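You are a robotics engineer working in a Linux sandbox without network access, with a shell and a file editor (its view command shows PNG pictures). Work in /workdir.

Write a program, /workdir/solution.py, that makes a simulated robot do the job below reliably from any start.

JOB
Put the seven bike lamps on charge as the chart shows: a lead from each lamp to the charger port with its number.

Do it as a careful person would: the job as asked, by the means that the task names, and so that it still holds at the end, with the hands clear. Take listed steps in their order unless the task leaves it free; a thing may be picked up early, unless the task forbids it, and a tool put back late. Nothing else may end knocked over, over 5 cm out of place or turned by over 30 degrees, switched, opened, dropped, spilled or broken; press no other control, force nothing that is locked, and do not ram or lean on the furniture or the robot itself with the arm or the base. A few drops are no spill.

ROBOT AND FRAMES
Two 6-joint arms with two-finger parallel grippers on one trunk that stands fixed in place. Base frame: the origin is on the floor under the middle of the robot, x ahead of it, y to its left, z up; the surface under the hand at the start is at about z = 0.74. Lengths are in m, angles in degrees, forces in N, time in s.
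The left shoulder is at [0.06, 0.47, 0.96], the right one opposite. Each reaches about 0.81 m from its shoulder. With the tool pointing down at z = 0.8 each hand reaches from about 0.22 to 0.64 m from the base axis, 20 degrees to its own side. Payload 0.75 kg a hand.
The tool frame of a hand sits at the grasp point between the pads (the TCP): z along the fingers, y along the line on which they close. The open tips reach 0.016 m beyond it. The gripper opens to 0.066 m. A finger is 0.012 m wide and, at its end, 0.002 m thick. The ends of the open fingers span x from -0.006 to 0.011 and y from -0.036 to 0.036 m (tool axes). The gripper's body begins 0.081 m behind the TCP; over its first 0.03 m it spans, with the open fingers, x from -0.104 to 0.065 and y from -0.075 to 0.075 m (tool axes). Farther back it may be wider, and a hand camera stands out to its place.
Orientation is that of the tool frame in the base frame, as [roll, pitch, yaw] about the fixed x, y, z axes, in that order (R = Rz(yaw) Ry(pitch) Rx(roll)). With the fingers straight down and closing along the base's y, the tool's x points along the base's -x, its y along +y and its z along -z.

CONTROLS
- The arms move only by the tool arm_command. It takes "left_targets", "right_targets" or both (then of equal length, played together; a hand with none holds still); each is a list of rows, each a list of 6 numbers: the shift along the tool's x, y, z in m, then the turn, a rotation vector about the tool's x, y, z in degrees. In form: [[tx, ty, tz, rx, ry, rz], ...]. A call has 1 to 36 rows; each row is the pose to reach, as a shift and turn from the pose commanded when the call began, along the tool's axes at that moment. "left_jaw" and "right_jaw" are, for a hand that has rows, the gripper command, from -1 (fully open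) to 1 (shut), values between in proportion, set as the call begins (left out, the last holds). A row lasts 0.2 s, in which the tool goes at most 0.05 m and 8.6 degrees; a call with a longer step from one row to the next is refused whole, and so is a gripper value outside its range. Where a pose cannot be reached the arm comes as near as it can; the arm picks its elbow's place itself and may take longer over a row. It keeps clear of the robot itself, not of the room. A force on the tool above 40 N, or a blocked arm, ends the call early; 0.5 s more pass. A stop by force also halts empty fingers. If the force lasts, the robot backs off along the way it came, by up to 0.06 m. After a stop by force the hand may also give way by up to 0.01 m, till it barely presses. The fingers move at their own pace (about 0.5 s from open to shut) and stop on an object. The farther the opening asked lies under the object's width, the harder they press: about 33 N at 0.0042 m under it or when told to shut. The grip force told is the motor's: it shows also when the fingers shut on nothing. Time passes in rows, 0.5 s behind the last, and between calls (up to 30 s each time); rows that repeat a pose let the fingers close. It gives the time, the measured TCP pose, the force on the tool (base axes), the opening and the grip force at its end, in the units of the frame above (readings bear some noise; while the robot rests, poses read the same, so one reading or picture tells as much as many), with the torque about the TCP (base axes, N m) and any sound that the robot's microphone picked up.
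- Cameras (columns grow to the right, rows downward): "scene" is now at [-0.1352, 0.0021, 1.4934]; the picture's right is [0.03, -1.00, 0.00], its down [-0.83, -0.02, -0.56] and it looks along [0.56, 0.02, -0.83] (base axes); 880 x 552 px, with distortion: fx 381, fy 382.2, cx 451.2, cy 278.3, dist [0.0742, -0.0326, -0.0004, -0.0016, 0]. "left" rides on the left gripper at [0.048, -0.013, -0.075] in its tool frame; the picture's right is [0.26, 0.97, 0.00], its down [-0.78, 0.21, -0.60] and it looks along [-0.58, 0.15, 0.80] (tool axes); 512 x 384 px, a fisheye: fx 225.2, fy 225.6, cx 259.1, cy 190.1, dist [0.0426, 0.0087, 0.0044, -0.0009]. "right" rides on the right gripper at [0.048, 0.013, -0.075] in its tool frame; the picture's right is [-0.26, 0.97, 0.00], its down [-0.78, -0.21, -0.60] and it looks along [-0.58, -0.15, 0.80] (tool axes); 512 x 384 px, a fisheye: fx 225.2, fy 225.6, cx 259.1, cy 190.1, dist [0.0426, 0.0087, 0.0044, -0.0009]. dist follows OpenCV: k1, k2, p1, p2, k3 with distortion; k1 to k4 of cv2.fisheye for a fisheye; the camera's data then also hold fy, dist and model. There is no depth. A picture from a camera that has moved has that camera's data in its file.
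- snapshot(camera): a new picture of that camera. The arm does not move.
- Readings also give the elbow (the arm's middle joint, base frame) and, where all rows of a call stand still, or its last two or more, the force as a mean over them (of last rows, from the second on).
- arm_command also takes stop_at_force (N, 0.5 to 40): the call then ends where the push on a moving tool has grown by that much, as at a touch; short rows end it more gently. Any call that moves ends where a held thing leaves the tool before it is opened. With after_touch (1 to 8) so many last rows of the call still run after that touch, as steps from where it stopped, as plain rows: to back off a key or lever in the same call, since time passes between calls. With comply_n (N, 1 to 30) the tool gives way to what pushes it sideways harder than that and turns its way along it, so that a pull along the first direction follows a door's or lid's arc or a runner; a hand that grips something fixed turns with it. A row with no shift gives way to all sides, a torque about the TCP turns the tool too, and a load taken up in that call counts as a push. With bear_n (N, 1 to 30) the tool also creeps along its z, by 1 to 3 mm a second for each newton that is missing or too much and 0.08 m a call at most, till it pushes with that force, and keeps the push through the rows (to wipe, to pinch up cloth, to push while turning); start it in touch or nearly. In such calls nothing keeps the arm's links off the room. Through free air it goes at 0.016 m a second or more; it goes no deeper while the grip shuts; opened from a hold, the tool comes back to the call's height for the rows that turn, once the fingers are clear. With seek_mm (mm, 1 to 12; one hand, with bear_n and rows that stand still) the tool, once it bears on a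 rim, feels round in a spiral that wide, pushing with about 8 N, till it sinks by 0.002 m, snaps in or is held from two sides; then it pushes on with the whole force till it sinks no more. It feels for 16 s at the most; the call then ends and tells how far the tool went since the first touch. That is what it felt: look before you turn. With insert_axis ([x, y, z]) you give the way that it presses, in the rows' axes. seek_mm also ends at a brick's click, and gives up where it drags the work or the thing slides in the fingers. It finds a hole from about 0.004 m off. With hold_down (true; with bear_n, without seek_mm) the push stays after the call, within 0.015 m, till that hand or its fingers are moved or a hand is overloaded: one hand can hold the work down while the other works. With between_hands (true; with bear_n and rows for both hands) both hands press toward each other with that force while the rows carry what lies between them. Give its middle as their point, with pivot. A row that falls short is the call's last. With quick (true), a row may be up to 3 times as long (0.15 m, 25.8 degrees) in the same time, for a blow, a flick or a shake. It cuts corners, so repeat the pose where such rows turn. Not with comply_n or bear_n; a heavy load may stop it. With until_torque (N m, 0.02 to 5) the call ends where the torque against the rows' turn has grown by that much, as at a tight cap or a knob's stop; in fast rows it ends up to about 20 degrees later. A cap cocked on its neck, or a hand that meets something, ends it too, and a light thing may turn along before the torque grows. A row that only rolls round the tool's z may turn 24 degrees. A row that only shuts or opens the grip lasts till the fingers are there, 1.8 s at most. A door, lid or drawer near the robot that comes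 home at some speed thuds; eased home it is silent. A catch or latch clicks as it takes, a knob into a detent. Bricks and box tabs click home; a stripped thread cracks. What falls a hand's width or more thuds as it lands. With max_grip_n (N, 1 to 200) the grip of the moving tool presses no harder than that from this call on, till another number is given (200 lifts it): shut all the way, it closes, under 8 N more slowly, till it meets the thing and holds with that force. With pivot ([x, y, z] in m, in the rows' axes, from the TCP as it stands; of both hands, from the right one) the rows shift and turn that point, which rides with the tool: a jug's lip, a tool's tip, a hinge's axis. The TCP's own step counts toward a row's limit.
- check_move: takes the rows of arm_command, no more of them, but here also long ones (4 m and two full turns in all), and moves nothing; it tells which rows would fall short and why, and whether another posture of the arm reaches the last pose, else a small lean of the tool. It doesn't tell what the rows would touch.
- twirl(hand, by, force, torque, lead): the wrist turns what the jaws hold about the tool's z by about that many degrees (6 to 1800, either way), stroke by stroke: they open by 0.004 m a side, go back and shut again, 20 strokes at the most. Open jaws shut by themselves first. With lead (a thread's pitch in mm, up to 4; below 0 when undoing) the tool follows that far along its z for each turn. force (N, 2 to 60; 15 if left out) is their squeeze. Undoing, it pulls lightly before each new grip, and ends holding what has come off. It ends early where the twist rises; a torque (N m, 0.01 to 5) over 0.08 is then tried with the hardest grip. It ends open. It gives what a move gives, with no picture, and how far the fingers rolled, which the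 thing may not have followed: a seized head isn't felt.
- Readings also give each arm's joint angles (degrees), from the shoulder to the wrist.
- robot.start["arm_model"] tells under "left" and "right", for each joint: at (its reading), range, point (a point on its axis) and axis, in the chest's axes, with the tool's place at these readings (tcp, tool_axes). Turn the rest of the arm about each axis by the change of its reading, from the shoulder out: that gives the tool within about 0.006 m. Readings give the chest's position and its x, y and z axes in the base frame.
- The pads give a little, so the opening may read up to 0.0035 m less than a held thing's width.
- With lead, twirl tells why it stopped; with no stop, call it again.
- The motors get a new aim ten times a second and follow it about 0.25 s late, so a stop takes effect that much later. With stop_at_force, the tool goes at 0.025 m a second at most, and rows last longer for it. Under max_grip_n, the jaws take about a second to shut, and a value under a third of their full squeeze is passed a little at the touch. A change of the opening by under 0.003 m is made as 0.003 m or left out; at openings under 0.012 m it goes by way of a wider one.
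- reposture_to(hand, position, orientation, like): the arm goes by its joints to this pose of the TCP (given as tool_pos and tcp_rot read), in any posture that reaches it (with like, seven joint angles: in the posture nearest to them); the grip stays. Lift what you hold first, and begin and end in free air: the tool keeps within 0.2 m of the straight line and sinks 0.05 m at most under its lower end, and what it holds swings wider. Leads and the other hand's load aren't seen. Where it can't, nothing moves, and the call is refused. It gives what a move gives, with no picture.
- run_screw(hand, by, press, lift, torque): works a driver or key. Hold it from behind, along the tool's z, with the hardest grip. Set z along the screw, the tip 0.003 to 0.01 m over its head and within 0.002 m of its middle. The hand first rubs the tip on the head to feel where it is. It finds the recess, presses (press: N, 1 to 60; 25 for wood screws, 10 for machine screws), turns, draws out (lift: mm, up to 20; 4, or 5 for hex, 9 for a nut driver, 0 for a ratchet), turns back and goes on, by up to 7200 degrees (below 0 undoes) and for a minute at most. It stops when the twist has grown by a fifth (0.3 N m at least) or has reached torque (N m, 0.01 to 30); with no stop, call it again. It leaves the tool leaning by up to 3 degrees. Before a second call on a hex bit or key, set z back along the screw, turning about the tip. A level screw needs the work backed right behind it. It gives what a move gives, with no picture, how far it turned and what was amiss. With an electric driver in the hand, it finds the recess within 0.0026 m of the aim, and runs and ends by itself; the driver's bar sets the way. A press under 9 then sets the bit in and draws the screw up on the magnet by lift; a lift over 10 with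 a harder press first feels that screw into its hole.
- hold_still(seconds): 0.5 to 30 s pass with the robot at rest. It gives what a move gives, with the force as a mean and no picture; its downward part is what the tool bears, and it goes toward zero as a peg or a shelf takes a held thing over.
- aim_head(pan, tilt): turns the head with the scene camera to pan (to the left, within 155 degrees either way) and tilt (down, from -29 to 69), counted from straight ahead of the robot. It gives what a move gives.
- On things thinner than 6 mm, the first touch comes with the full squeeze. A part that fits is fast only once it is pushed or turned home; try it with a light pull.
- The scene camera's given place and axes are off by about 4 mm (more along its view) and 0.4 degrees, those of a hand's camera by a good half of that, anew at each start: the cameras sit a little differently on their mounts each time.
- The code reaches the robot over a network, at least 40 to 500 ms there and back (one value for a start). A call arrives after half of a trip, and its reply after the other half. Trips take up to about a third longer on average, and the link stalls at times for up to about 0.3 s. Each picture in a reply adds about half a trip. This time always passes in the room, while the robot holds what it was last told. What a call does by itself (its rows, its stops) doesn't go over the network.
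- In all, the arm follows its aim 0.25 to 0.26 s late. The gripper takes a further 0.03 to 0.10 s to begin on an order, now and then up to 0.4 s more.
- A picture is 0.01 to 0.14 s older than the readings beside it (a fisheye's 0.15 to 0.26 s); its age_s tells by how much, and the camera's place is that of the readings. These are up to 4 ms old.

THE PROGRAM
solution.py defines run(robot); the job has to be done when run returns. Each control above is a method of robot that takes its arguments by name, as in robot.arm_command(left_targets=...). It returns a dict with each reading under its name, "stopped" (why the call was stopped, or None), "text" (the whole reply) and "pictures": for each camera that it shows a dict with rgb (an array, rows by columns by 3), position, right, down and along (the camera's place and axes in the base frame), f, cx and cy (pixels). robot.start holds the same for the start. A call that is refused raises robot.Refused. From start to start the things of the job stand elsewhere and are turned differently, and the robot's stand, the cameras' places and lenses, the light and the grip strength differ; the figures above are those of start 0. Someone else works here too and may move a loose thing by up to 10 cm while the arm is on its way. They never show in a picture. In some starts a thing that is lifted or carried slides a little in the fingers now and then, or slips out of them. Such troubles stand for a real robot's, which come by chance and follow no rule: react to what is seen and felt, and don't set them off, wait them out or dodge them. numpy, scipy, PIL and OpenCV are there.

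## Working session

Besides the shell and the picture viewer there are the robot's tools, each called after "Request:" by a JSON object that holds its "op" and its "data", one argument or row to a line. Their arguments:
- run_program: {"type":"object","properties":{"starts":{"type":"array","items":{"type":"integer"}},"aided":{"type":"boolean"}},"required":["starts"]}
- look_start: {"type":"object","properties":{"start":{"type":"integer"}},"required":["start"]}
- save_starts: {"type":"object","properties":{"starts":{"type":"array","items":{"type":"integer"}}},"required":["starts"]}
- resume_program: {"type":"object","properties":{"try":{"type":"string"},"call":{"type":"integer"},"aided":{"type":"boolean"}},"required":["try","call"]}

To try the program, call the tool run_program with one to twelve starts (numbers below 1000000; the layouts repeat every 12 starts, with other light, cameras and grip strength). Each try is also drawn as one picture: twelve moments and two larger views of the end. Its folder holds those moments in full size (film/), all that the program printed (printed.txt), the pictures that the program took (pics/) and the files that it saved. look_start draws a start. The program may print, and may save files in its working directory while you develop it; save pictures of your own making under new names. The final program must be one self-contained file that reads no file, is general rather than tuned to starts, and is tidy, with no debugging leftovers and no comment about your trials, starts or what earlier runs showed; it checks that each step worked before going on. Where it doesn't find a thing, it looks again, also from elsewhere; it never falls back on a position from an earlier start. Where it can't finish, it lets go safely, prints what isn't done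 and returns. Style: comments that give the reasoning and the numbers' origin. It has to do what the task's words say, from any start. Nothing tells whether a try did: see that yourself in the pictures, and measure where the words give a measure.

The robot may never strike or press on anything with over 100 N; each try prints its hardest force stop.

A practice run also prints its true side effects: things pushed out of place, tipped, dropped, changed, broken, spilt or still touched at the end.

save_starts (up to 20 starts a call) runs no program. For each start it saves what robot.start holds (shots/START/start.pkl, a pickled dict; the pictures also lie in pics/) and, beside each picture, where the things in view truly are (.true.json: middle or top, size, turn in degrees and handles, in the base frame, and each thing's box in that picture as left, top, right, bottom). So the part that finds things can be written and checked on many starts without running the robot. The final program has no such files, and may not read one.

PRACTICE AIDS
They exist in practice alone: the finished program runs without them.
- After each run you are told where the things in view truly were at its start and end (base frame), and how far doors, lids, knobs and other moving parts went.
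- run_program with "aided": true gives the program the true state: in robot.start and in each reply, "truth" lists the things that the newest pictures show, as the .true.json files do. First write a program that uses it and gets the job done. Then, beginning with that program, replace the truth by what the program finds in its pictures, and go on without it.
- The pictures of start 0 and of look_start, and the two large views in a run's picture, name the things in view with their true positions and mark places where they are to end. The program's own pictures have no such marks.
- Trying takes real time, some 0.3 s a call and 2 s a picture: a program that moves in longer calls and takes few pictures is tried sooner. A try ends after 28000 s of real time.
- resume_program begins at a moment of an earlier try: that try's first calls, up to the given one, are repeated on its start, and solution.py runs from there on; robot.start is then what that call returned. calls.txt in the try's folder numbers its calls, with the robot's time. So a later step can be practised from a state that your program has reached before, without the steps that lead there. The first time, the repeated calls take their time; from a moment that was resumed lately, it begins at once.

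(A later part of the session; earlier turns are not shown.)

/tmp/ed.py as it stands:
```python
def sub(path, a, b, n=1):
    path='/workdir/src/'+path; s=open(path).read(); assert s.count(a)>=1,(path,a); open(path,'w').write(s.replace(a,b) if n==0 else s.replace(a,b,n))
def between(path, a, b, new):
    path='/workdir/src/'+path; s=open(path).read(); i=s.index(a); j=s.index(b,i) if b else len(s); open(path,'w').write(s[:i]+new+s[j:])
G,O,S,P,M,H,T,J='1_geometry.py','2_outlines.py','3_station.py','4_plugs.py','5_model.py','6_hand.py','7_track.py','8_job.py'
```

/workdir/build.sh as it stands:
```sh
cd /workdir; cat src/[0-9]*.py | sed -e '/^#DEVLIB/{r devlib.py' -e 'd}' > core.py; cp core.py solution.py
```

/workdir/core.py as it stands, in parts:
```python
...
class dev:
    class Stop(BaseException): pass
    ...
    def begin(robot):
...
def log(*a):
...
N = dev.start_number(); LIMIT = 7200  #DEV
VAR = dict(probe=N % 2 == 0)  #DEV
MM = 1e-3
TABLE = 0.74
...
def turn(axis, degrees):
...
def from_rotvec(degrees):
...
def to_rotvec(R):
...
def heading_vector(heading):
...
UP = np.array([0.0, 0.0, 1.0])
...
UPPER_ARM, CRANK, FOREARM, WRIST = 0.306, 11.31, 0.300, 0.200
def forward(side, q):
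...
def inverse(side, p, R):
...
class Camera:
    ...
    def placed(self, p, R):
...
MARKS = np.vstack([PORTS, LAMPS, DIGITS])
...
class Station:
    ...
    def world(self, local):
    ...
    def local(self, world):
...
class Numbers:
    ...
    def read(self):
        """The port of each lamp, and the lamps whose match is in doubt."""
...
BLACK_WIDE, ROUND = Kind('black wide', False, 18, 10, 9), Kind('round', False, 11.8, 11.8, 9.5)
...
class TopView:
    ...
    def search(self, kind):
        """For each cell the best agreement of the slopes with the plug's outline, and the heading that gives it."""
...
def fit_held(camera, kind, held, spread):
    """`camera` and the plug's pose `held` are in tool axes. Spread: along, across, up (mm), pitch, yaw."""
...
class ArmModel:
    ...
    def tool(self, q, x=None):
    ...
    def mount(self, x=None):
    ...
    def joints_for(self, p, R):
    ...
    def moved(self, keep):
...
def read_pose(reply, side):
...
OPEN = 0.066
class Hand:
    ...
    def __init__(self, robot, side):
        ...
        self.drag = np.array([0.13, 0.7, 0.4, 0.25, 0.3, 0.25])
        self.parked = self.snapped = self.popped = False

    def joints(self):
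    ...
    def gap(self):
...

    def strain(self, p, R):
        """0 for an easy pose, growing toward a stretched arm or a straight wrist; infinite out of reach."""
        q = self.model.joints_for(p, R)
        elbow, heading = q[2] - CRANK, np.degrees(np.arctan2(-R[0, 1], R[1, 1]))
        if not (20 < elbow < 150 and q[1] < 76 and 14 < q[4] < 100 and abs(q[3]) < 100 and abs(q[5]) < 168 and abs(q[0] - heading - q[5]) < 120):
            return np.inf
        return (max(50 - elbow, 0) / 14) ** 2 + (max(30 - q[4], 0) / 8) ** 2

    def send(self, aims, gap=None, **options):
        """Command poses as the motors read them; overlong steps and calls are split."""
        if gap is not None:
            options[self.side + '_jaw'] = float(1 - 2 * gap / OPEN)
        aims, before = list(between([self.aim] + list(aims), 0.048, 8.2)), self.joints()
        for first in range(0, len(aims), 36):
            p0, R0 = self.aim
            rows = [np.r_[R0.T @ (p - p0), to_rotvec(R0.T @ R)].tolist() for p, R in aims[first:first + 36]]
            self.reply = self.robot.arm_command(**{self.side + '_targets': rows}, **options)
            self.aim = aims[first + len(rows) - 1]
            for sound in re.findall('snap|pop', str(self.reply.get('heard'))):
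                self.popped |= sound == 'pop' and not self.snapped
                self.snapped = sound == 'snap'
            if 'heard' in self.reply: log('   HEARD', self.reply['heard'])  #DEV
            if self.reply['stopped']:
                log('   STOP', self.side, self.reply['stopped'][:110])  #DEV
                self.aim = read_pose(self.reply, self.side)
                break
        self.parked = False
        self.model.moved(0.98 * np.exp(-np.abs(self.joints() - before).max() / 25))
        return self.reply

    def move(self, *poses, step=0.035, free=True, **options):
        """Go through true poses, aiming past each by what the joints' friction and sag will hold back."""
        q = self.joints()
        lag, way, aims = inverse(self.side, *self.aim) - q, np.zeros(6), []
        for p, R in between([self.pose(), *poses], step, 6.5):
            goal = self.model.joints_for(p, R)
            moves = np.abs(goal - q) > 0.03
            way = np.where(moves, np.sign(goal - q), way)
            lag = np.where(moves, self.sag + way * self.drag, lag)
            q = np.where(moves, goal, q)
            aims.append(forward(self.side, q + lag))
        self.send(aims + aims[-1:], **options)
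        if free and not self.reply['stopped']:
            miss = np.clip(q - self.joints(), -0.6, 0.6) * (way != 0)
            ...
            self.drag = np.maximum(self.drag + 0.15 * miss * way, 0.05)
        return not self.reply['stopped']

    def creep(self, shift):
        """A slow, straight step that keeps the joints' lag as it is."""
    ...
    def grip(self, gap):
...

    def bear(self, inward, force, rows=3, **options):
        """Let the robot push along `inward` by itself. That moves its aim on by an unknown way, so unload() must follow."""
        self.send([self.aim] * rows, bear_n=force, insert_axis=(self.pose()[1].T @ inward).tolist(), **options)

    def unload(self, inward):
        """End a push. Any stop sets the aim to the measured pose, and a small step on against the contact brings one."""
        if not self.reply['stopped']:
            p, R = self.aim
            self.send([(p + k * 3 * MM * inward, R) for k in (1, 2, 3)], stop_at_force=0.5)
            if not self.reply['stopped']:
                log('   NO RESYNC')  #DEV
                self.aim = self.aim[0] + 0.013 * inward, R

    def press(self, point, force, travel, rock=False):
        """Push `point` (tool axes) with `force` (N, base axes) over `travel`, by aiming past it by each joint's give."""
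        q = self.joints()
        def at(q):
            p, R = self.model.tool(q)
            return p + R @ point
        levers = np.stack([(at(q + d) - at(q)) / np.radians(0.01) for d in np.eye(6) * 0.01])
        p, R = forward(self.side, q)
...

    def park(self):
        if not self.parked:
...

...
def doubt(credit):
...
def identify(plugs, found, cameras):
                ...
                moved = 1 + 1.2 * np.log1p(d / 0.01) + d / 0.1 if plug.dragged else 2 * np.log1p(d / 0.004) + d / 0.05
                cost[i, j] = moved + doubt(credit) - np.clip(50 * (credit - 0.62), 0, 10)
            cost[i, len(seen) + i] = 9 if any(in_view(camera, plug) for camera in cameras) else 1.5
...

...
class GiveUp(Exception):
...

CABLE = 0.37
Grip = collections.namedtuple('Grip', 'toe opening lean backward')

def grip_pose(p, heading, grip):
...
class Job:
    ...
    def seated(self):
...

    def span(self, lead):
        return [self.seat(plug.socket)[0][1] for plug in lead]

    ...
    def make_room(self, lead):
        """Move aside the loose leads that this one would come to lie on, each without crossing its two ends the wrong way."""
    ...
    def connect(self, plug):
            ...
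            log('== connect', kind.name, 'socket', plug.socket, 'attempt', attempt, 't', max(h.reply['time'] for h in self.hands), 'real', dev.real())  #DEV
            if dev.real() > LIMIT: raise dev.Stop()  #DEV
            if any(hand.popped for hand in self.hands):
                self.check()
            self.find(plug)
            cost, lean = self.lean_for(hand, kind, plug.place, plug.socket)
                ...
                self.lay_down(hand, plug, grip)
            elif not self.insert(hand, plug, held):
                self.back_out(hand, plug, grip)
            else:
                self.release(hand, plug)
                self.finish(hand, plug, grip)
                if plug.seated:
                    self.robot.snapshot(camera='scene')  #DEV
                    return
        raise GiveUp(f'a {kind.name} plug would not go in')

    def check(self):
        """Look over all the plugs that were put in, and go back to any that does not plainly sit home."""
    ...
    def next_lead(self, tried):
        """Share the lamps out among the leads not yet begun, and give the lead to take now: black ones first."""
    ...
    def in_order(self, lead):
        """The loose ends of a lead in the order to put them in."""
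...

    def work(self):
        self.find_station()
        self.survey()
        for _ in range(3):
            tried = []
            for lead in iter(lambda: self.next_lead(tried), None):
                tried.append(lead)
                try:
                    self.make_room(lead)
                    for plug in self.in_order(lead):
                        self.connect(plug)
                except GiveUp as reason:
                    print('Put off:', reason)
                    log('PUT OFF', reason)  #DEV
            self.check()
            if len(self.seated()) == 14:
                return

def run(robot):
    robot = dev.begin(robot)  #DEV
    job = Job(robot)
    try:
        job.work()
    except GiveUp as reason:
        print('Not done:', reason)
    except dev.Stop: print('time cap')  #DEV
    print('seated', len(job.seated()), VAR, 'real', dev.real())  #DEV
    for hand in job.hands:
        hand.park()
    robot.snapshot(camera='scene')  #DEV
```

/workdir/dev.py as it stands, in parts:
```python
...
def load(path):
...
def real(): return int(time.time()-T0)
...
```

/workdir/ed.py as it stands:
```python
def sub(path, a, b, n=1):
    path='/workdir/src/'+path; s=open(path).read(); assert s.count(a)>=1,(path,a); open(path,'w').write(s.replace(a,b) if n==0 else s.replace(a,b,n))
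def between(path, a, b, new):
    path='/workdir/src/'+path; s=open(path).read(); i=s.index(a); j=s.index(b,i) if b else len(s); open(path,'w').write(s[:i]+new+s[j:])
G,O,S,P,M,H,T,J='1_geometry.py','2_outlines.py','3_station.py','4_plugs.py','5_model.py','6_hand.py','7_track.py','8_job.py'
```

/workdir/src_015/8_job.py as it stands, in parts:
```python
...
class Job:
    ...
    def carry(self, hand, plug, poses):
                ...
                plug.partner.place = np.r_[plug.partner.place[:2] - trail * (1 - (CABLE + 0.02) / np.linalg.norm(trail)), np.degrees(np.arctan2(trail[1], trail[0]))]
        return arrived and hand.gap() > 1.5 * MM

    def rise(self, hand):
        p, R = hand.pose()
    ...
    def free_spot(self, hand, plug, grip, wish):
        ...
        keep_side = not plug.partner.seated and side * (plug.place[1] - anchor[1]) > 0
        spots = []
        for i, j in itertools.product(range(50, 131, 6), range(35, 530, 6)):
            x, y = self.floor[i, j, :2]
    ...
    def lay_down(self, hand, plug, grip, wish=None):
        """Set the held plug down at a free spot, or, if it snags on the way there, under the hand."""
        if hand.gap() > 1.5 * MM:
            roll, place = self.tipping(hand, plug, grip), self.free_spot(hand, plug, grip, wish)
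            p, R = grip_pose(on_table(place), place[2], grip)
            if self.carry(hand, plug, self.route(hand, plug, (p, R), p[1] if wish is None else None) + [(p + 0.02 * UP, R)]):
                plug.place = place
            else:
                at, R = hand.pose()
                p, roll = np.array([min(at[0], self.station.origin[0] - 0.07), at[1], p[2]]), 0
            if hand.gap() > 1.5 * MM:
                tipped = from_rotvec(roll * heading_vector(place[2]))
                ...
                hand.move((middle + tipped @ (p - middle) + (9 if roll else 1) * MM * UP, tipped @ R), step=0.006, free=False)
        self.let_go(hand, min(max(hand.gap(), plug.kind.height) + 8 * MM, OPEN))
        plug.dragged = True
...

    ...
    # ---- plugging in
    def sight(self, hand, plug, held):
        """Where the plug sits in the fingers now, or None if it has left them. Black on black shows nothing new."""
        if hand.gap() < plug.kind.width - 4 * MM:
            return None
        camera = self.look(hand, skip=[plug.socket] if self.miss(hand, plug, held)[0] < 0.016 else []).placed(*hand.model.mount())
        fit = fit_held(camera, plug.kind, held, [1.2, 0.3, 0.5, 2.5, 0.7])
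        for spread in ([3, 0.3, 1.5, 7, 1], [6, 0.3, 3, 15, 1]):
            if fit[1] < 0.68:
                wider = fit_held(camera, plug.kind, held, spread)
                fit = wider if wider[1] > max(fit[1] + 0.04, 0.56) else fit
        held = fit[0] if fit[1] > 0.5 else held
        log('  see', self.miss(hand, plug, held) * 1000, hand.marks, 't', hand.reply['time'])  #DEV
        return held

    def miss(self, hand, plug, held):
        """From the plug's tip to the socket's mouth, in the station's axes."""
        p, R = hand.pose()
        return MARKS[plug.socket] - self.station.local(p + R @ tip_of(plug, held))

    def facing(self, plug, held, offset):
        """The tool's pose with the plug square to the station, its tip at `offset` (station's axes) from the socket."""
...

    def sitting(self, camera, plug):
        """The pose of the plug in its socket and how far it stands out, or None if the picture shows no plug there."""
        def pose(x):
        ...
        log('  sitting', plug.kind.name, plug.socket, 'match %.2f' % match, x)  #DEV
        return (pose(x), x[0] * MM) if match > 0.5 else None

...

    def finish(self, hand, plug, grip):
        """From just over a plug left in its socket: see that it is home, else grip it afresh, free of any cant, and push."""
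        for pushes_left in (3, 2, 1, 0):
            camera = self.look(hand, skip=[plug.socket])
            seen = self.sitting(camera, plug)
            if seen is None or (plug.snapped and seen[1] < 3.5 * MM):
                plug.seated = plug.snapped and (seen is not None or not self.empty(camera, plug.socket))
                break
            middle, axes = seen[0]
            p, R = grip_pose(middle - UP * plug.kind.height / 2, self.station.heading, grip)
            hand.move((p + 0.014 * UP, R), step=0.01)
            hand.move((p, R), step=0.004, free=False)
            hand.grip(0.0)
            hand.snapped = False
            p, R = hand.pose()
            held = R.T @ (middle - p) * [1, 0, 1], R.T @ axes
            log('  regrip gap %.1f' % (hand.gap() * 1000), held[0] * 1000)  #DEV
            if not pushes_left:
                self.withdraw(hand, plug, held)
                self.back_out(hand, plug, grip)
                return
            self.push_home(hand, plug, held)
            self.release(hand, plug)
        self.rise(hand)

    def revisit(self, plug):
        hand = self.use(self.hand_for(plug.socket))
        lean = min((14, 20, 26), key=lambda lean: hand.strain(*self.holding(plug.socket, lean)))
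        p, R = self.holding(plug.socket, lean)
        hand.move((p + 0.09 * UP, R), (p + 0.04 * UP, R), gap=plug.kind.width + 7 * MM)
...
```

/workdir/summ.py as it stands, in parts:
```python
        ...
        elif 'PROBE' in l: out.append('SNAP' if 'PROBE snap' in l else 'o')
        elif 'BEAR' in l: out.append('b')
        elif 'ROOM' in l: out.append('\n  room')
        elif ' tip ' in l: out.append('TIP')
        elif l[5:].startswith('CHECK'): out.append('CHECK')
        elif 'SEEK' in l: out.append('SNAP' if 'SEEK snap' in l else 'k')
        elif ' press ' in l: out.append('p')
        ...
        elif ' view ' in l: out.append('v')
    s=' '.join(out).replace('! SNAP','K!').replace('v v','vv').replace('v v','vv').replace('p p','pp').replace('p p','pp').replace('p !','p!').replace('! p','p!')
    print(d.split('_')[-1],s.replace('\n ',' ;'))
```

View /tmp/a.png

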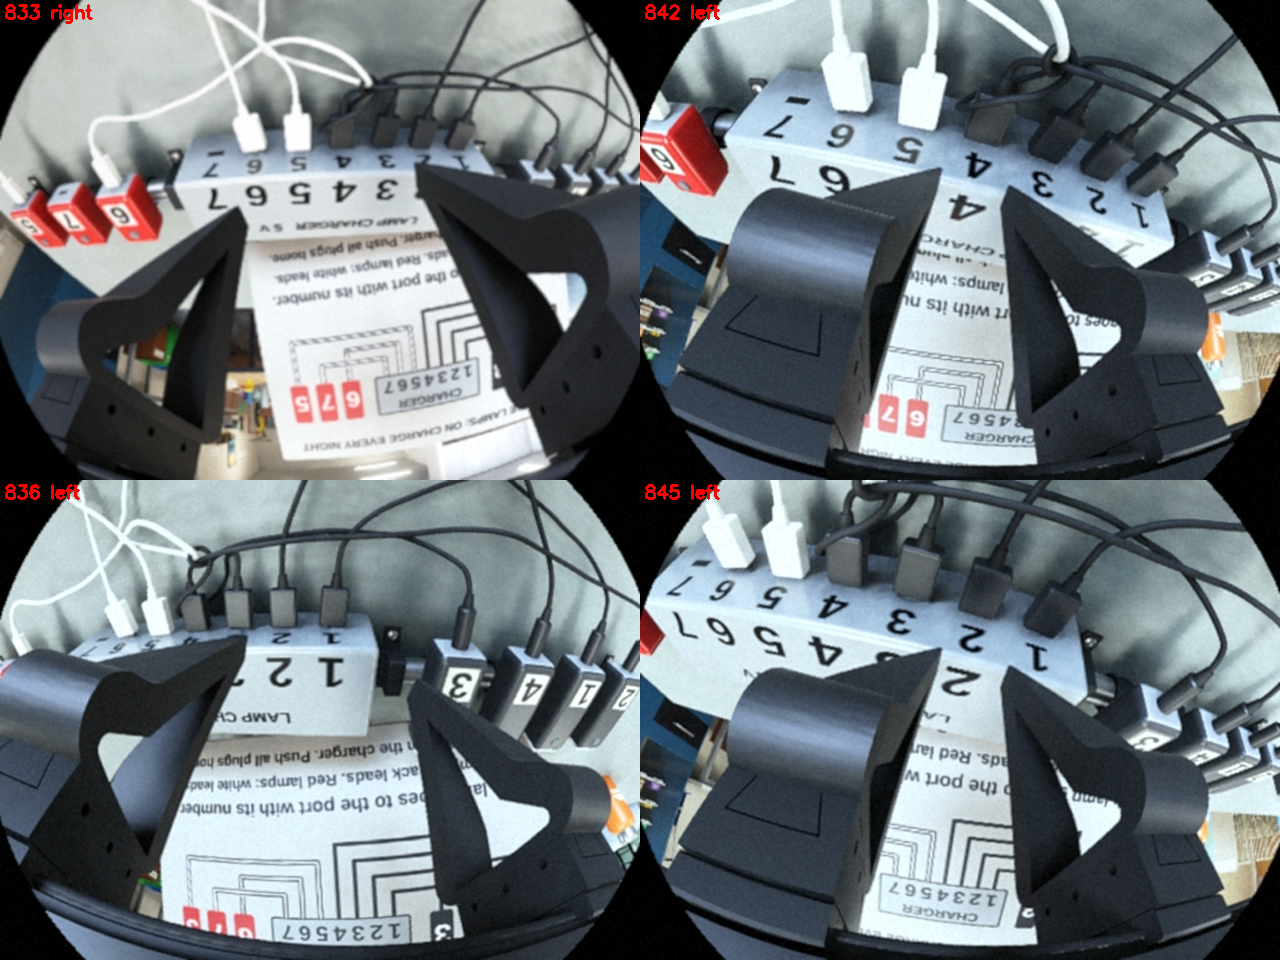

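```bash
cd /workdir
cat > /tmp/e1.py <<'E'
import sys; sys.path.insert(0,'/workdir')
from ed import *
sub(G,"VAR = dict(probe=N % 2 == 0)  #DEV","VAR = dict(seek=N % 2 == 1)  #DEV")
between(H,"    def strain(","    def move(",'''    def strain(self, p, R):
        """0 for an easy pose, growing toward a stretched arm or a straight wrist; infinite out of reach."""
        q, wrist = self.model.joints_for(p, R), p - WRIST * R[:, 2]
        elbow, heading = q[2] - CRANK, np.degrees(np.arctan2(-R[0, 1], R[1, 1]))
        if not (20 < elbow < 150 and q[1] < 68 and 14 < q[4] < 100 and abs(q[3]) < 100 and abs(q[5]) < 168 and abs(q[0] - heading - q[5]) < 120):
            return np.inf
        if np.hypot(wrist[0], max(abs(wrist[1]) - 0.15, 0)) < 0.18:
            return np.inf
        return (max(50 - elbow, 0) / 14) ** 2 + (max(30 - q[4], 0) / 8) ** 2 + (max(q[1] - 62, 0) / 4) ** 2

    def command(self, aims, **options):
        """One call through poses as the motors read them. Gives whether it ran to its end."""
        p0, R0 = self.aim
        rows = [np.r_[R0.T @ (p - p0), to_rotvec(R0.T @ R)].tolist() for p, R in aims]
        self.reply = self.robot.arm_command(**{self.side + '_targets': rows}, **options)
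        for sound in re.findall('snap|pop', str(self.reply.get('heard'))):
            self.popped |= sound == 'pop' and not self.snapped
            self.snapped = sound == 'snap'
        if 'heard' in self.reply: log('   HEARD', self.reply['heard'])  #DEV
        if self.reply['stopped'] and 'stop_at_force' not in options: log('   STOP', self.side, self.reply['stopped'][:110])  #DEV
        if 'out of reach' in self.reply['text']: log('   SHORT', re.search('row .*', self.reply['text'])[0][:110])  #DEV
        ended = not self.reply['stopped'] and 'out of reach' not in self.reply['text']
        self.aim = aims[-1] if ended else read_pose(self.reply, self.side)
        return ended

    def find_aim(self, *directions):
        """Any stop sets the aim to the measured pose, and a small step against a contact or the joints' friction brings one."""
        for direction in directions:
            if not self.reply['stopped']:
                p, R = self.aim
                self.command([(p + k * 3 * MM * direction, R) for k in (1, 2, 3)], stop_at_force=0.5)
        if not self.reply['stopped']:
            log('   NO RESYNC')  #DEV
            self.aim = read_pose(self.reply, self.side)

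    def send(self, aims, gap=None, **options):
        """Go through poses as the motors read them; overlong steps and calls are split. Gives whether nothing ended it early."""
        if gap is not None:
            options[self.side + '_jaw'] = float(1 - 2 * gap / OPEN)
        aims, before = list(between([self.aim] + list(aims), 0.048, 8.2)), self.joints()
        ended = all(self.command(aims[first:first + 36], **options) for first in range(0, len(aims), 36))
        if not ended:
            self.find_aim(UP)
        self.parked = False
        self.model.moved(0.98 * np.exp(-np.abs(self.joints() - before).max() / 25))
        return ended

''')
sub(H,'''        self.send(aims + aims[-1:], **options)
        if free and not self.reply['stopped']:''','''        arrived = self.send(aims + aims[-1:], **options)
        if free and arrived:''')
sub(H,"        return not self.reply['stopped']\n\n    def creep","        return arrived\n\n    def creep")
between(H,"    def bear(","    def park(",'''    def bear(self, inward, force, rows=3, **options):
        """Let the robot push along `inward` by itself, then take the load off. Gives the tool's pose under that load."""
        self.send([self.aim] * rows, bear_n=force, insert_axis=(self.pose()[1].T @ inward).tolist(), **options)
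        loaded = self.pose()
        self.find_aim(inward, -inward)
        return loaded

    def press(self, point, direction, steps):
        """Go through (true pose, force) steps, pushing `point` (tool axes) along `direction`, by aiming past each by the joints' give."""
        q = self.joints()
        def at(q):
            p, R = self.model.tool(q)
            return p + R @ point
        levers = np.stack([(at(q + d) - at(q)) / np.radians(0.01) for d in np.eye(6) * 0.01])
        p, R = forward(self.side, q)
        go = inverse(self.side, p + 3 * MM * direction, R) - q
        lag = self.sag + self.drag * np.sign(go) * (np.abs(go) > 0.02 * np.abs(go).max())
        self.send([forward(self.side, self.model.joints_for(*pose) + lag + self.GIVE * (levers @ direction) * force) for pose, force in steps])

''')

between(J,"    def sight(","    def facing(",'''    def sight(self, hand, plug, held):
        """Where the plug sits in the fingers now, or None if it has left them. Black on black shows nothing new."""
        if hand.gap() < plug.kind.width - 4 * MM:
            return None
        camera = self.look(hand, skip=[plug.socket] if self.miss(hand.pose(), plug, held)[0] < 0.016 else []).placed(*hand.model.mount())
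        fit = fit_held(camera, plug.kind, held, [1.2, 0.3, 0.5, 2.5, 0.7])
        for spread, least in (([3, 0.3, 1.5, 7, 1], 0.6), ([6, 0.3, 3, 15, 1], 0.69)):
            if fit[1] < 0.68:
                wider = fit_held(camera, plug.kind, held, spread)
                fit = wider if wider[1] > max(fit[1] + 0.06, least) else fit
        held = fit[0] if fit[1] > 0.5 else held
        log('  see', self.miss(hand.pose(), plug, held) * 1000, hand.marks, 't', hand.reply['time'])  #DEV
        return held

    def miss(self, pose, plug, held):
        """From the plug's tip to the socket's mouth, in the station's axes, with the tool at `pose`."""
        return MARKS[plug.socket] - self.station.local(pose[0] + pose[1] @ tip_of(plug, held))

''')
between(J,"    def facing(","    def sitting(",'''    def facing(self, plug, held, offset, pitch=0, yaw=0):
        """The tool's pose with the plug square to the station, its tip at `offset` (station's axes) from the socket."""
        R = self.station.R @ turn('y', pitch) @ turn('z', yaw) @ held[1].T
        return self.station.world(MARKS[plug.socket] + offset) - R @ tip_of(plug, held), R

    def offer(self, hand, plug, held, aim):
        """Bring the tip from the standoff to `aim`. Gives the plug's pose in the fingers, or None if it has left them."""
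        def creep(back, gain):
            miss = self.miss(hand.pose(), plug, held) + aim
            hand.creep(self.station.R @ np.r_[miss[0] - back, gain * miss[1:]])
        hand.move(self.facing(plug, held, aim + [-0.034, 0, 0.004]), self.facing(plug, held, aim + [-0.022, 0, 0]), step=0.01)
        held = self.sight(hand, plug, held)
        if held is None or np.isinf(hand.strain(*self.facing(plug, held, aim))):
            return None
        hand.move(self.facing(plug, held, aim + [-0.011, 0, 0]), step=0.003)
        creep(4 * MM, 0.8)
        creep(0, 0.6)
        held = self.sight(hand, plug, held)
        if held is not None and np.abs(self.miss(hand.pose(), plug, held) + aim).max() > 1.5 * MM:
            creep(0, 0.8)
            log('   again', self.miss(hand.pose(), plug, held) * 1000)  #DEV
        return held

    def push_home(self, hand, plug, held):
        """Drive the plug in along the socket's axis, wobbling it about its tip so that it cannot jam, harder while it goes on in line."""
        inward, tip, home = self.station.inward, tip_of(plug, held), plug.kind.tongue + MM
        for force, wobble in ((12, 2), (16, 3), (20, 4), (24, 3)):
            depth, *aside = -self.miss(hand.pose(), plug, held)
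            depth, aside = min(depth, home), np.clip(aside, -0.7 * MM, 0.7 * MM)
            steps = [(self.facing(plug, held, [depth, *aside]), force * k / 3) for k in (1, 2, 3)]
            for turns in np.arange(1, 15) / 7:
                pitch, yaw = wobble * np.sin(2 * np.pi * turns), 0.75 * wobble * np.cos(2 * np.pi * turns)
                eased = force > 16 and 0.9 < turns < 1.2
                steps.append((self.facing(plug, held, [depth + (home - depth) * min(turns, 1), *aside], pitch, yaw), 0 if eased else force))
            hand.press(tip, inward, steps + [(self.facing(plug, held, [home, *aside]), force)] * 2)
            miss = self.miss(hand.pose(), plug, held)
            log('  DRIVE', force, 'snap' if hand.snapped else 'no', miss * 1000, hand.reply[hand.side + '_wrist_force'])  #DEV
            if not hand.reply['stopped']:
                hand.press(tip, inward, [(hand.pose(), 0)] * 3)
            if hand.snapped or miss[0] > -3 * MM or np.abs(miss[1:]).max() > 4 * MM:
                return

    def withdraw(self, hand, plug, held):
        """Draw the tip clear of the socket, pulling harder only while it sticks."""
        for force in (1, 6, 12, 18, 24, 32):
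            if self.miss(hand.pose(), plug, held)[0] > 3 * MM:
                break
            p, R = hand.pose()
            hand.press(tip_of(plug, held), -self.station.inward, [((p - k * 8 * MM * self.station.inward, R), k * force) for k in (0.25, 0.5, 0.75, 1, 1)])
            log('  pull', force, self.miss(hand.pose(), plug, held) * 1000)  #DEV

    def insert(self, hand, plug, held):
        """Carry the held plug to its socket and put it in. Gives whether it sits deep enough to be let go."""
        inward, standoff = self.station.inward, self.facing(plug, held, [-0.045, 0, 0.014])
        here, there = self.span((plug, plug.partner))
        if not self.carry(hand, plug, self.route(hand, plug, standoff, there + 0.31 * np.sign(here - there)) + [standoff]):
            return False
        ways = [(False, 1.2 if plug.kind is ROUND else 1.7, 0.5), (True, 2.3, 0.3), (False, 0.7, 1.2), (True, 1.5, -0.6)]
        if VAR['seek'] and plug.socket >= 7: ways = [ways[k] for k in (1, 0, 3, 2)]  #DEV
        for seek, aside, up in ways:
            held = self.offer(hand, plug, held, np.array([-2, hand.sign * aside, up]) * MM)
            if held is None:
                return False
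            t0 = hand.reply['time']  #DEV
            miss = self.miss(hand.bear(inward, 14, seek_mm=3) if seek else hand.bear(inward, 6, rows=9), plug, held)
            log('  SEEK' if seek else '  PROBE', 'snap' if hand.snapped else 'no', miss * 1000, '%.1fs' % (hand.reply['time'] - t0))  #DEV
            if not hand.snapped and abs(miss[1]) < 1.5 * MM and (miss[0] < -2.3 * MM or plug.kind is not ROUND and abs(miss[2]) < 1.9 * MM):
                held = self.sight(hand, plug, held) if seek else held
                if held is None:
                    return False
                self.push_home(hand, plug, held)
            if hand.snapped:
                return True
            held = self.sight(hand, plug, held)
            if held is None:
                return False
            miss = self.miss(hand.pose(), plug, held)
            if -miss[0] > max(plug.kind.tongue - 5 * MM, 3 * MM) and abs(miss[1]) < 1.5 * MM and abs(miss[2]) < 6 * MM:
                return True
            self.withdraw(hand, plug, held)
        return False

''')
sub(J,"        return (pose(x), x[0] * MM) if match > 0.5 else None","        return x[0] * MM if match > 0.5 else None")
sub(J,'''"""The pose of the plug in its socket and how far it stands out, or None if the picture shows no plug there."""''','''"""How far the plug stands out of its socket, or None if the picture does not show its outline there."""''')
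between(J,"    def finish(","    def revisit(",'''    def finish(self, hand, plug, grip):
        """From just over a plug left in its socket: see that it is home, else grip it afresh, free of any cant, and push."""
        for pushes in range(4):
            camera = self.look(hand, skip=[plug.socket])
            out = self.sitting(camera, plug)
            if out is None and self.empty(camera, plug.socket):
                break
            if (plug.snapped and (out is None or out < 2.5 * MM)) or (pushes and out is not None and out < MM):
                plug.seated = True
                break
            middle = self.seat(plug.socket)[0] - (4 * MM if out is None else out) * self.station.inward
            p, R = grip_pose(middle - UP * plug.kind.height / 2, self.station.heading, grip)
            hand.snapped = False
            hand.move((p + 0.014 * UP, R), step=0.01)
            hand.move((p, R), step=0.004, free=False)
            hand.grip(0.0)
            p, R = hand.pose()
            held = R.T @ (middle - p) * [1, 0, 1], R.T @ self.station.R
            log('  regrip gap %.1f' % (hand.gap() * 1000), held[0] * 1000)  #DEV
            if hand.gap() > plug.kind.height - 2 * MM and not hand.snapped:
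                if pushes == 3:
                    self.withdraw(hand, plug, held)
                    self.back_out(hand, plug, grip)
                    return
                self.push_home(hand, plug, held)
            self.release(hand, plug)
        self.rise(hand)

''')
sub(J,'''                seen = self.sitting(camera, plug)
                if seen is None or seen[1] > 3.5 * MM:''','''                out = self.sitting(camera, plug)
                if out is None or out > 3 * MM:''')
# tipping within reach
between(J,"            if hand.gap() > 1.5 * MM:\n                tipped","        self.let_go(hand, min(max",'''            if hand.gap() > 1.5 * MM:
                middle = np.r_[p[:2], TABLE + plug.kind.height / 2]
                for roll in (roll, -roll, 0):
                    tipped = from_rotvec(roll * heading_vector(place[2]))
                    pose = middle + tipped @ (p - middle) + (9 if roll else 1) * MM * UP, tipped @ R
                    if np.isfinite(hand.strain(*pose)):
                        break
                hand.move(pose, step=0.006, free=False)
''')
# keep clear of look-alikes
sub(J,'''                + 60 * plug.partner.seated * max(np.hypot(x - anchor[0], y - anchor[1]) - 0.28, 0) \\
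''','''                + 60 * plug.partner.seated * max(np.hypot(x - anchor[0], y - anchor[1]) - 0.28, 0) \\
                + sum(60 * max(0.07 - np.hypot(x - twin[0], y - twin[1]), 0) for twin in twins) \\
''')
sub(J,"        spots = []\n        for i, j in itertools","        twins = [other.place for other in self.plugs() if other is not plug and other.kind is plug.kind and not other.seated]\n        spots = []\n        for i, j in itertools")
sub(T,"                cost[i, j] = moved + doubt(credit)","                cost[i, j] = moved - 5 * np.exp(-(d / 0.006) ** 2) + doubt(credit)")
E
python /tmp/e1.py; grep -n "self.miss(hand," src/8_job.py; grep -n "unload\|entered" src/*.py; sh build.sh; cat fuzz.py | head -90
```

```text
"""Kinematic mock robot + random perception, to shake coding errors out of the control flow."""
import sys, time, pickle, importlib.util, collections; sys.path.insert(0,'/workdir')
import numpy as np, dev
from scipy.spatial.transform import Rotation
spec=importlib.util.spec_from_file_location('sol',sys.argv[3] if len(sys.argv)>3 else '/workdir/solution.py'); m=importlib.util.module_from_spec(spec); spec.loader.exec_module(m)
start=pickle.load(open('/workdir/shots/0/start.pkl','rb'))
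class Mock:
    Refused=dev.Refused
    def __init__(s,rng,bad):
        s.start=start; s.rng=rng; s.bad=bad; s.r={k:v for k,v in start.items() if k!='pictures'}; s.r['time']=0; s.pose={h:m.read_pose(start,h) for h in ('left','right')}; s.kind=None; s.n=0
    def arm_command(s,**k):
        h='left' if 'left_targets' in k else 'right'; rows=np.array(k[h+'_targets']); assert 1<=len(rows)<=36 and np.isfinite(rows).all()
        prev=np.zeros(6)
        for row in rows:
            assert np.linalg.norm(row[:3]-prev[:3])<=0.05 and np.linalg.norm(m.to_rotvec(m.from_rotvec(prev[3:]).T@m.from_rotvec(row[3:])))<=8.6; prev=row
        p,R=s.pose[h]; p,R=p+R@rows[-1,:3],R@m.from_rotvec(rows[-1,3:]); r=dict(s.r); r.pop('heard',None); r['stopped']=None; s.n+=1
        if h+'_jaw' in k:
            j=k[h+'_jaw']; assert -1<=j<=1; g=(1-j)/2*0.066
            if g==0: g=s.kind.width-0.0012 if s.rng.random()>s.bad*.5 else s.rng.choice([0,0.0024,s.kind.width+0.001,0.025])
            r[h+'_finger_gap']=g
        elif 0<r[h+'_finger_gap']<0.0175 and s.rng.random()<s.bad*.03: r[h+'_finger_gap']=0; r['stopped']='slip'
        if 'bear_n' in k and 'seek_mm' not in k:
            if s.rng.random()>.5: r['heard']='snap'
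        elif 'seek_mm' in k:
            if s.rng.random()>s.bad*.5: p=p+[0.008,-0.002*(1 if h=='left' else -1),0]; r['stopped']='sank'
            if s.rng.random()>s.bad*1.5: r['heard']='snap'; r['stopped']='sank'
        elif 'stop_at_force' in k: r['stopped']='force'; p,R=s.pose[h]
        elif sys._getframe(2).f_code.co_name=='press' and sys._getframe(2).f_locals['force'][0]>=0:
            p,R=s.pose[h]; r['stopped']='blocked'
            if s.rng.random()>s.bad*1.8: r['heard']='snap'
        s.pose[h]=p,R; r[h+'_tool_pos']=p.tolist(); r[h+'_tcp_rot']=Rotation.from_matrix(R).as_euler('xyz',degrees=True).tolist(); r['time']+=0.2*len(rows)+.7; s.r=r
        return r
    def snapshot(s,camera): return {'pictures':start['pictures']}
    def aim_head(s,**k): return s.r
RAW=m.Camera(start['pictures']['left'])
def trial(seed):
    rng=np.random.default_rng(seed); bad=[0,0.2,0.5][seed%3]; robot=Mock(rng,bad)
    def look(s,station,skip=(),least=1):
        p,R=s.pose(); s.marks=list(range(10)); return RAW.placed(p+R@s.model.mount_p,R@s.model.mount_R)
    m.Hand.look=look
    J=m.Job
    def survey(s):
        s.ports=np.array([1,0,3,2,5,6,4]); s.leads=[]
        for w,y in zip((0,1,0,0,1,0,1),(.35,.24,.14,.04,-.06,-.15,-.27)):
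            x,h=rng.uniform(.39,.49),rng.uniform(-35,35)
            a,b=m.Plug(m.WHITE_WIDE if w else m.BLACK_WIDE,np.array([x,y,h])),m.Plug(m.SMALL if w else m.ROUND,np.array([x,y-.04,h])); a.partner,b.partner=b,a; s.leads.append((a,b))
    def find_station(s): s.station=m.Station(.52,.01,0); s.numbers=m.Numbers(s.station)
    def locate(s,plug):
        robot.kind=plug.kind; s.from_above(min(plug.place[0],.46),plug.place[1],.19)
        if plug.dragged: plug.place=plug.place+rng.normal(size=3)*[.01,.02,20+80*bad]; plug.place[0]=min(plug.place[0],.49); plug.place[2]=m.wrap(plug.place[2]); plug.dragged=False
        return rng.random()>bad*.05
    J.survey,J.find_station,J.locate=survey,find_station,locate
    def fit_plug(camera,kind,pose,guess,spread,rounds=7): robot.kind=kind; return np.array(guess,float),0.9 if rng.random()>bad*.3 else 0.3
    m.fit_plug=fit_plug; m.clutter=lambda c:np.zeros_like(c.grey)
    if hasattr(m,'dev'): m.dev.begin=lambda r:r
    if len(sys.argv)>4: m.log=lambda *a: print(*a) if str(a[0])[:4] in ('plan','ROOM','== c','-- s','spot','PUT ') else None
    m.run(robot); print('seed',seed,'bad',bad,'calls',robot.n,'sim %.0f'%robot.r['time'])
for seed in range(int(sys.argv[1]),int(sys.argv[2])):
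    t=time.time(); trial(seed); print('  cpu %.0f'%(time.time()-t))
```

```bash
cd /workdir; cat > /tmp/e2.py <<'E'
import sys; sys.path.insert(0,'/workdir')
from ed import *
sub(J,'''                self.push_home(hand, plug, held)
            self.release(hand, plug)
        self.rise(hand)
''','''                self.push_home(hand, plug, held)
            missed = hand.gap() < plug.kind.height - 2 * MM
            self.release(hand, plug)
            if missed and out is None:
                break
        self.rise(hand)
''')
sub(J,"        hand.snapped = False\n        at, axes = hand.pose()","        hand.snapped = plug.snapped = False\n        at, axes = hand.pose()")
sub(J,'''            elif not self.insert(hand, plug, held):
                self.back_out(hand, plug, grip)
            else:
                self.release(hand, plug)
                self.finish(hand, plug, grip)
                if plug.seated:
                    self.robot.snapshot(camera='scene')  #DEV
                    return
''','''            elif self.insert(hand, plug, held):
                self.release(hand, plug)
                self.finish(hand, plug, grip)
            else:
                may_stick = hand.gap() < kind.width - 4 * MM and self.miss(hand.pose(), plug, held)[0] < 0.04
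                self.back_out(hand, plug, grip)
                if may_stick:
                    self.revisit(plug)
            if plug.seated:
                self.robot.snapshot(camera='scene')  #DEV
                return
''')
sub(J,'''            if dev.real() > LIMIT: raise dev.Stop()  #DEV
''','''            if dev.real() > LIMIT: raise dev.Stop()  #DEV
            if self.late():
                raise GiveUp('it has taken too long')
''')
sub(J,'''    def span(self, lead):''','''    def late(self):
        return max(hand.reply['time'] for hand in self.hands) > PATIENCE

    def span(self, lead):''')
sub(J,"CABLE = 0.37\n","CABLE = 0.37\nPATIENCE = 2800\n")
between(J,"    def work(self):",None,'''    def work(self):
        self.find_station()
        self.survey()
        for _ in range(3):
            tried = []
            for lead in iter(lambda: self.next_lead(tried), None):
                tried.append(lead)
                try:
                    if not self.late():
                        self.make_room(lead)
                    for plug in self.in_order(lead):
                        self.connect(plug)
                except GiveUp as reason:
                    print('A lead is put off:', reason)
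                    log('PUT OFF', reason)  #DEV
            self.check()
            if len(self.seated()) == 14 or self.late():
                return

    def leave(self):
        """Put down whatever a hand still holds, and draw both hands clear."""
        for hand in self.hands:
            if hand.shut:
                p, R = hand.pose()
                clear = np.array([min(p[0], self.station.origin[0] - 0.07), p[1], p[2]])
                if not hand.snapped:
                    hand.move((clear, R), (np.r_[clear[:2], TABLE + 0.018], R), step=0.01, free=False)
                self.let_go(hand, min(hand.gap() + 8 * MM, OPEN))
            hand.park()

    def report(self):
        done = {lead[0].socket + 1 for lead in self.leads if all(plug.seated for plug in lead)}
        left = [str(number) for number in range(1, 8) if number not in done]
        print(f'Not done: lamp {", ".join(left)} not on charge.' if left else 'All seven lamps are on charge.')

def run(robot):
    robot = dev.begin(robot)  #DEV
    job = Job(robot)
    try:
        job.work()
    except dev.Stop: print('time cap')  #DEV
    except Exception as reason:
        print('Stopped:', reason)
        import traceback; log(traceback.format_exc()); print(traceback.format_exc()[-600:])  #DEV
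    job.leave()
    job.report()
    print('sim', int(max(h.reply['time'] for h in job.hands)), VAR, 'real', dev.real())  #DEV
    log('END', len(job.seated()), 'sim', int(max(h.reply['time'] for h in job.hands)), 'real', dev.real())  #DEV
    robot.snapshot(camera='scene')  #DEV
''')
sub(H,"        self.parked = self.snapped = self.popped = False","        self.parked = self.shut = self.snapped = self.popped = False")
sub(H,"            options[self.side + '_jaw'] = float(1 - 2 * gap / OPEN)\n","            options[self.side + '_jaw'], self.shut = float(1 - 2 * gap / OPEN), gap == 0\n")
E
python /tmp/e2.py; sh build.sh
python - <<'E'
s=open('/workdir/fuzz.py').read()
s=s.replace("elif sys._getframe(2).f_code.co_name=='press' and sys._getframe(2).f_locals['force'][0]>=0:\n            p,R=s.pose[h]; r['stopped']='blocked'","elif sys._getframe(4).f_code.co_name=='press' and sys._getframe(4).f_locals['direction'][0]>=0 and len(rows)>8:\n            p,R=s.pose[h]; p=p+[0.004,0,0]; r['stopped']='blocked'")
s=s.replace("            if s.rng.random()>.5: r['heard']='snap'\n","            if s.rng.random()>s.bad: p=p+[0.006,-0.0015*(1 if h=='left' else -1),0]\n")
s=s.replace("        s.pose[h]=p,R; r[h+'_tool_pos']","        r['text']='out of reach row 1' if s.rng.random()<s.bad*.02 else ''\n        s.pose[h]=p,R; r[h+'_tool_pos']")
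open('/workdir/fuzz.py','w').write(s)
s=open('/workdir/summ.py').read()
s=s.replace("        elif 'BEAR' in l: out.append('b')","        elif 'BEAR' in l: out.append('b')\n        elif 'DRIVE' in l: out.append('d')\n        elif 'SHORT' in l: out.append('SHORT')\n        elif 'NO RESYNC' in l: out.append('NORESYNC')\n        elif l[5:].startswith('END') or 'Traceback' in l: out.append(l[5:].strip())")
s=s.replace(".replace('! p','p!')",".replace('! p','p!').replace('! d','d!').replace('d d','dd').replace('d d','dd').replace('o d','od')")
open('/workdir/summ.py','w').write(s)
E
timeout 550 python fuzz.py 0 6 2>&1 | cut -c1-200 | tail -50
```

```text
All seven lamps are on charge.
sim 603 {'seek': False} real 7
seed 0 bad 0 calls 295 sim 603
  cpu 8
A lead is put off: a round plug was not found again
All seven lamps are on charge.
sim 760 {'seek': False} real 14
seed 1 bad 0.2 calls 373 sim 760
  cpu 7
A lead is put off: a black wide plug was not found again
A lead is put off: a round plug was not found again
All seven lamps are on charge.
sim 2029 {'seek': False} real 30
seed 2 bad 0.5 calls 900 sim 2029
  cpu 16
All seven lamps are on charge.
sim 583 {'seek': False} real 38
seed 3 bad 0 calls 286 sim 584
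  cpu 8
All seven lamps are on charge.
sim 695 {'seek': False} real 48
seed 4 bad 0.2 calls 349 sim 695
  cpu 11
A lead is put off: a black wide plug lies out of reach
A lead is put off: a black wide plug was not found again
A lead is put off: a black wide plug lies out of reach
A lead is put off: a black wide plug lies out of reach
Not done: lamp 2 not on charge.
sim 2426 {'seek': False} real 66
seed 5 bad 0.5 calls 1093 sim 2427
  cpu 18
```

```bash
cd /workdir; grep -vE " held " runs/015_start55/log.txt | sed -n '/white wide socket 5 attempt 0/,/PUT OFF/p' | cut -c1-220 | head -40; grep -vE " held " runs/015_start53/log.txt | sed -n '/white wide socket 5 attempt 0/,/attempt 3/p' | cut -c1-220 | head -40
```

```text
 624 == connect white wide socket 5 attempt 0 t 1290.8 real 5651
 626 view 0.456 -0.032 we(499,-8,-51)0.97 rd(385,152,26)0.75 we(418,149,103)0.67 st(429,125,-49)0.63 st(373,162,-152)0.63 rd(436,151,-62)0.63 st(470,30,-14)0.62
 626    moved white wide [459. -32. -71.] [499.5  -7.6 -50.6]
 626 lean inf 12
 626 -- shift white wide None
 629 hover left white wide Grip(toe=-0.035, opening=0.027000000000000003, lean=18, backward=False) match 0.65 [-5.7 -6.  -3.8] at [493.8 -13.6 -54.4] [4, 5, 14, 15, 18, 19]
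 629    clear [  inf   inf   inf   inf   inf   inf   inf   inf   inf   inf   inf   inf   inf   inf   inf   inf   inf   inf 102.3  68.4   inf] Grip(toe=-0.035, opening=0.027000000000000003, lean=18, backward=False)
 632 take off [-8.1 10.1 -3.1] dz 5.5 gap 10.5
 632 spot 1.2 [408. -34.   0.] None
 633    HEARD pop
 633    STOP left stopped in row 6 (left hand): the arm was blocked (hand on something outside); the commanded pose is now the m
 637 == connect white wide socket 5 attempt 1 t 1319.3 real 5828
 637 CHECK
 640   sitting small flat 11 match 0.87 [ 0.2  0.5 -0.  -1.  -0.2]
 642   sitting black wide 3 match 0.18 [ 0.4  0.1 -0.  -0.9  1.1]
 642   sitting black wide 1 match 0.40 [ 1.4  0.1  0.1 -2.1  3.4]
 645   sitting black wide 0 match 0.36 [ 0.7 -0.3  0.1 -0.8 -2.1]
 647   sitting round 10 match 0.86 [ 1.1  0.2 -0.  -1.   0.3]
 647   sitting round 9 match 0.83 [ 1.1  0.2  0.  -1.   0.5]
 649   sitting round 8 match 0.85 [ 0.8  0.2  0.  -0.9  1. ]
 649   sitting round 7 match 0.85 [ 0.7  0.2  0.  -1.   0.2]
 649 DOUBTFUL black wide 3
 651   sitting black wide 3 match 0.16 [ 1.6 -0.8 -0.  -1.1  1. ]
 652 DOUBTFUL black wide 1
 654   sitting black wide 1 match 0.33 [-0.2  0.8  0.  -1.   3.1]
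 655 DOUBTFUL black wide 0
 657   sitting black wide 0 match 0.70 [ 0.4  0.2  0.  -0.9 -1.9]
 660 view 0.453 0.053 be(465,32,-60)0.75 we(466,105,-41)0.63 rd(365,196,146)0.68 rd(419,131,-59)0.66 rd(440,118,121)0.66 rd(438,145,-62)0.63
 662 view 0.383 0.053 be(465,32,-60)0.76 we(469,104,159)0.66 rd(366,194,148)0.65 rd(365,155,-164)0.61
 662    moved black wide [502.8  11.4   0. ] [465.   32.2 -60.2]
 662    moved white wide [453.4  52.7 -54.4] [468.9 104.2 159. ]
 662 lean inf 12
 662 -- shift white wide None
 662 PUT OFF a white wide plug lies out of reach
 602 == connect white wide socket 5 attempt 0 t 1079.1 real 5844
 604 view 0.305 -0.006 st(366,-8,151)0.82 st(400,-262,19)0.71 st(467,-21,-99)0.64
 606 view 0.235 -0.006 st(370,-9,151)0.83
 608 view 0.305 0.084 st(366,-10,151)0.84
 610 view 0.305 -0.096 st(401,-262,18)0.81
 612 view 0.284 -0.083 st(366,-8,156)0.86 we(400,-261,19)0.78 st(416,-299,21)0.77 st(464,-19,-129)0.63
 612    moved white wide [ 304.9   -5.9 -157.9] [ 400.2 -261.2   19.1]
 612    moved small flat [ 399.1 -258.4   26.1] [ 415.5 -299.3   20.6]
 612 lean 2.3085220219012204 14
 614 hover right white wide Grip(toe=np.float64(0.0058127834118519), opening=0.032, lean=14, backward=False) match 0.97 [-1.9  1.5  2.3] at [ 398.3 -259.7   21.4] [12]
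 614    clear [0. 0. 0. 0. 0. 0. 0. 0. 0.] Grip(toe=np.float64(0.0058127834118519), opening=0.032, lean=14, backward=False)
 617 take off [-1.3 -0.1  0.1] dz 0.2 gap 17.0
 620   see [25.   3.  -0.2] [5, 13, 15, 19] t 1104.2
 624   see [1.9 2.4 0.6] [12, 13, 16, 19] t 1109.7
 625    STOP right stopped in row 3 (right hand): the force on the tool passed its limit at 40 N (the readings are from after the
 625   SEEK no [-8.6 -1.  -5.5] 16.6s
 626   BEAR 15 no [-10.9  -5.3 -16.9] [3.8, 4.6, -0.8] 1.2s
 629 == connect white wide socket 5 attempt 1 t 1130.2 real 6141
 631 view 0.464 -0.041 we(524,-49,1)0.90 st(425,-288,-60)0.76 rd(472,148,-88)0.67 rd(465,14,-121)0.61
 631    moved white wide [516.5 -40.8   0.1] [524.3 -49.4   1.1]
 631    moved small flat [ 415.5 -299.3   20.6] [ 424.9 -288.4  -59.8]
 631 lean inf 12
 631 -- shift white wide None
 633 hover right white wide Grip(toe=-0.014, opening=0.027000000000000003, lean=26, backward=False) match 0.39 [-4.8 -0.   7.6] at [519.5 -49.5   8.7] [12, 13, 15, 19]
 634 == connect white wide socket 5 attempt 2 t 1136.5 real 6169
 636 view 0.464 -0.049 we(524,-48,3)0.91 st(423,-288,-60)0.80 we(482,116,101)0.66 rd(472,151,-88)0.66 rd(465,18,-121)0.60
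 636 lean inf 12
 636 -- shift white wide None
 638 hover right white wide Grip(toe=-0.014, opening=0.027000000000000003, lean=26, backward=False) match 0.38 [-3.3 -1.3  7.3] at [520.4 -49.8  10.3] [12, 13, 15, 19]
 639 == connect white wide socket 5 attempt 3 t 1142.6 real 6190
 869 == connect white wide socket 5 attempt 0 t 1509.0 real 7447
```

```bash
cd /workdir; python show.py 015 55 623 626 629 636 660 662
```

```text
(no output)
```

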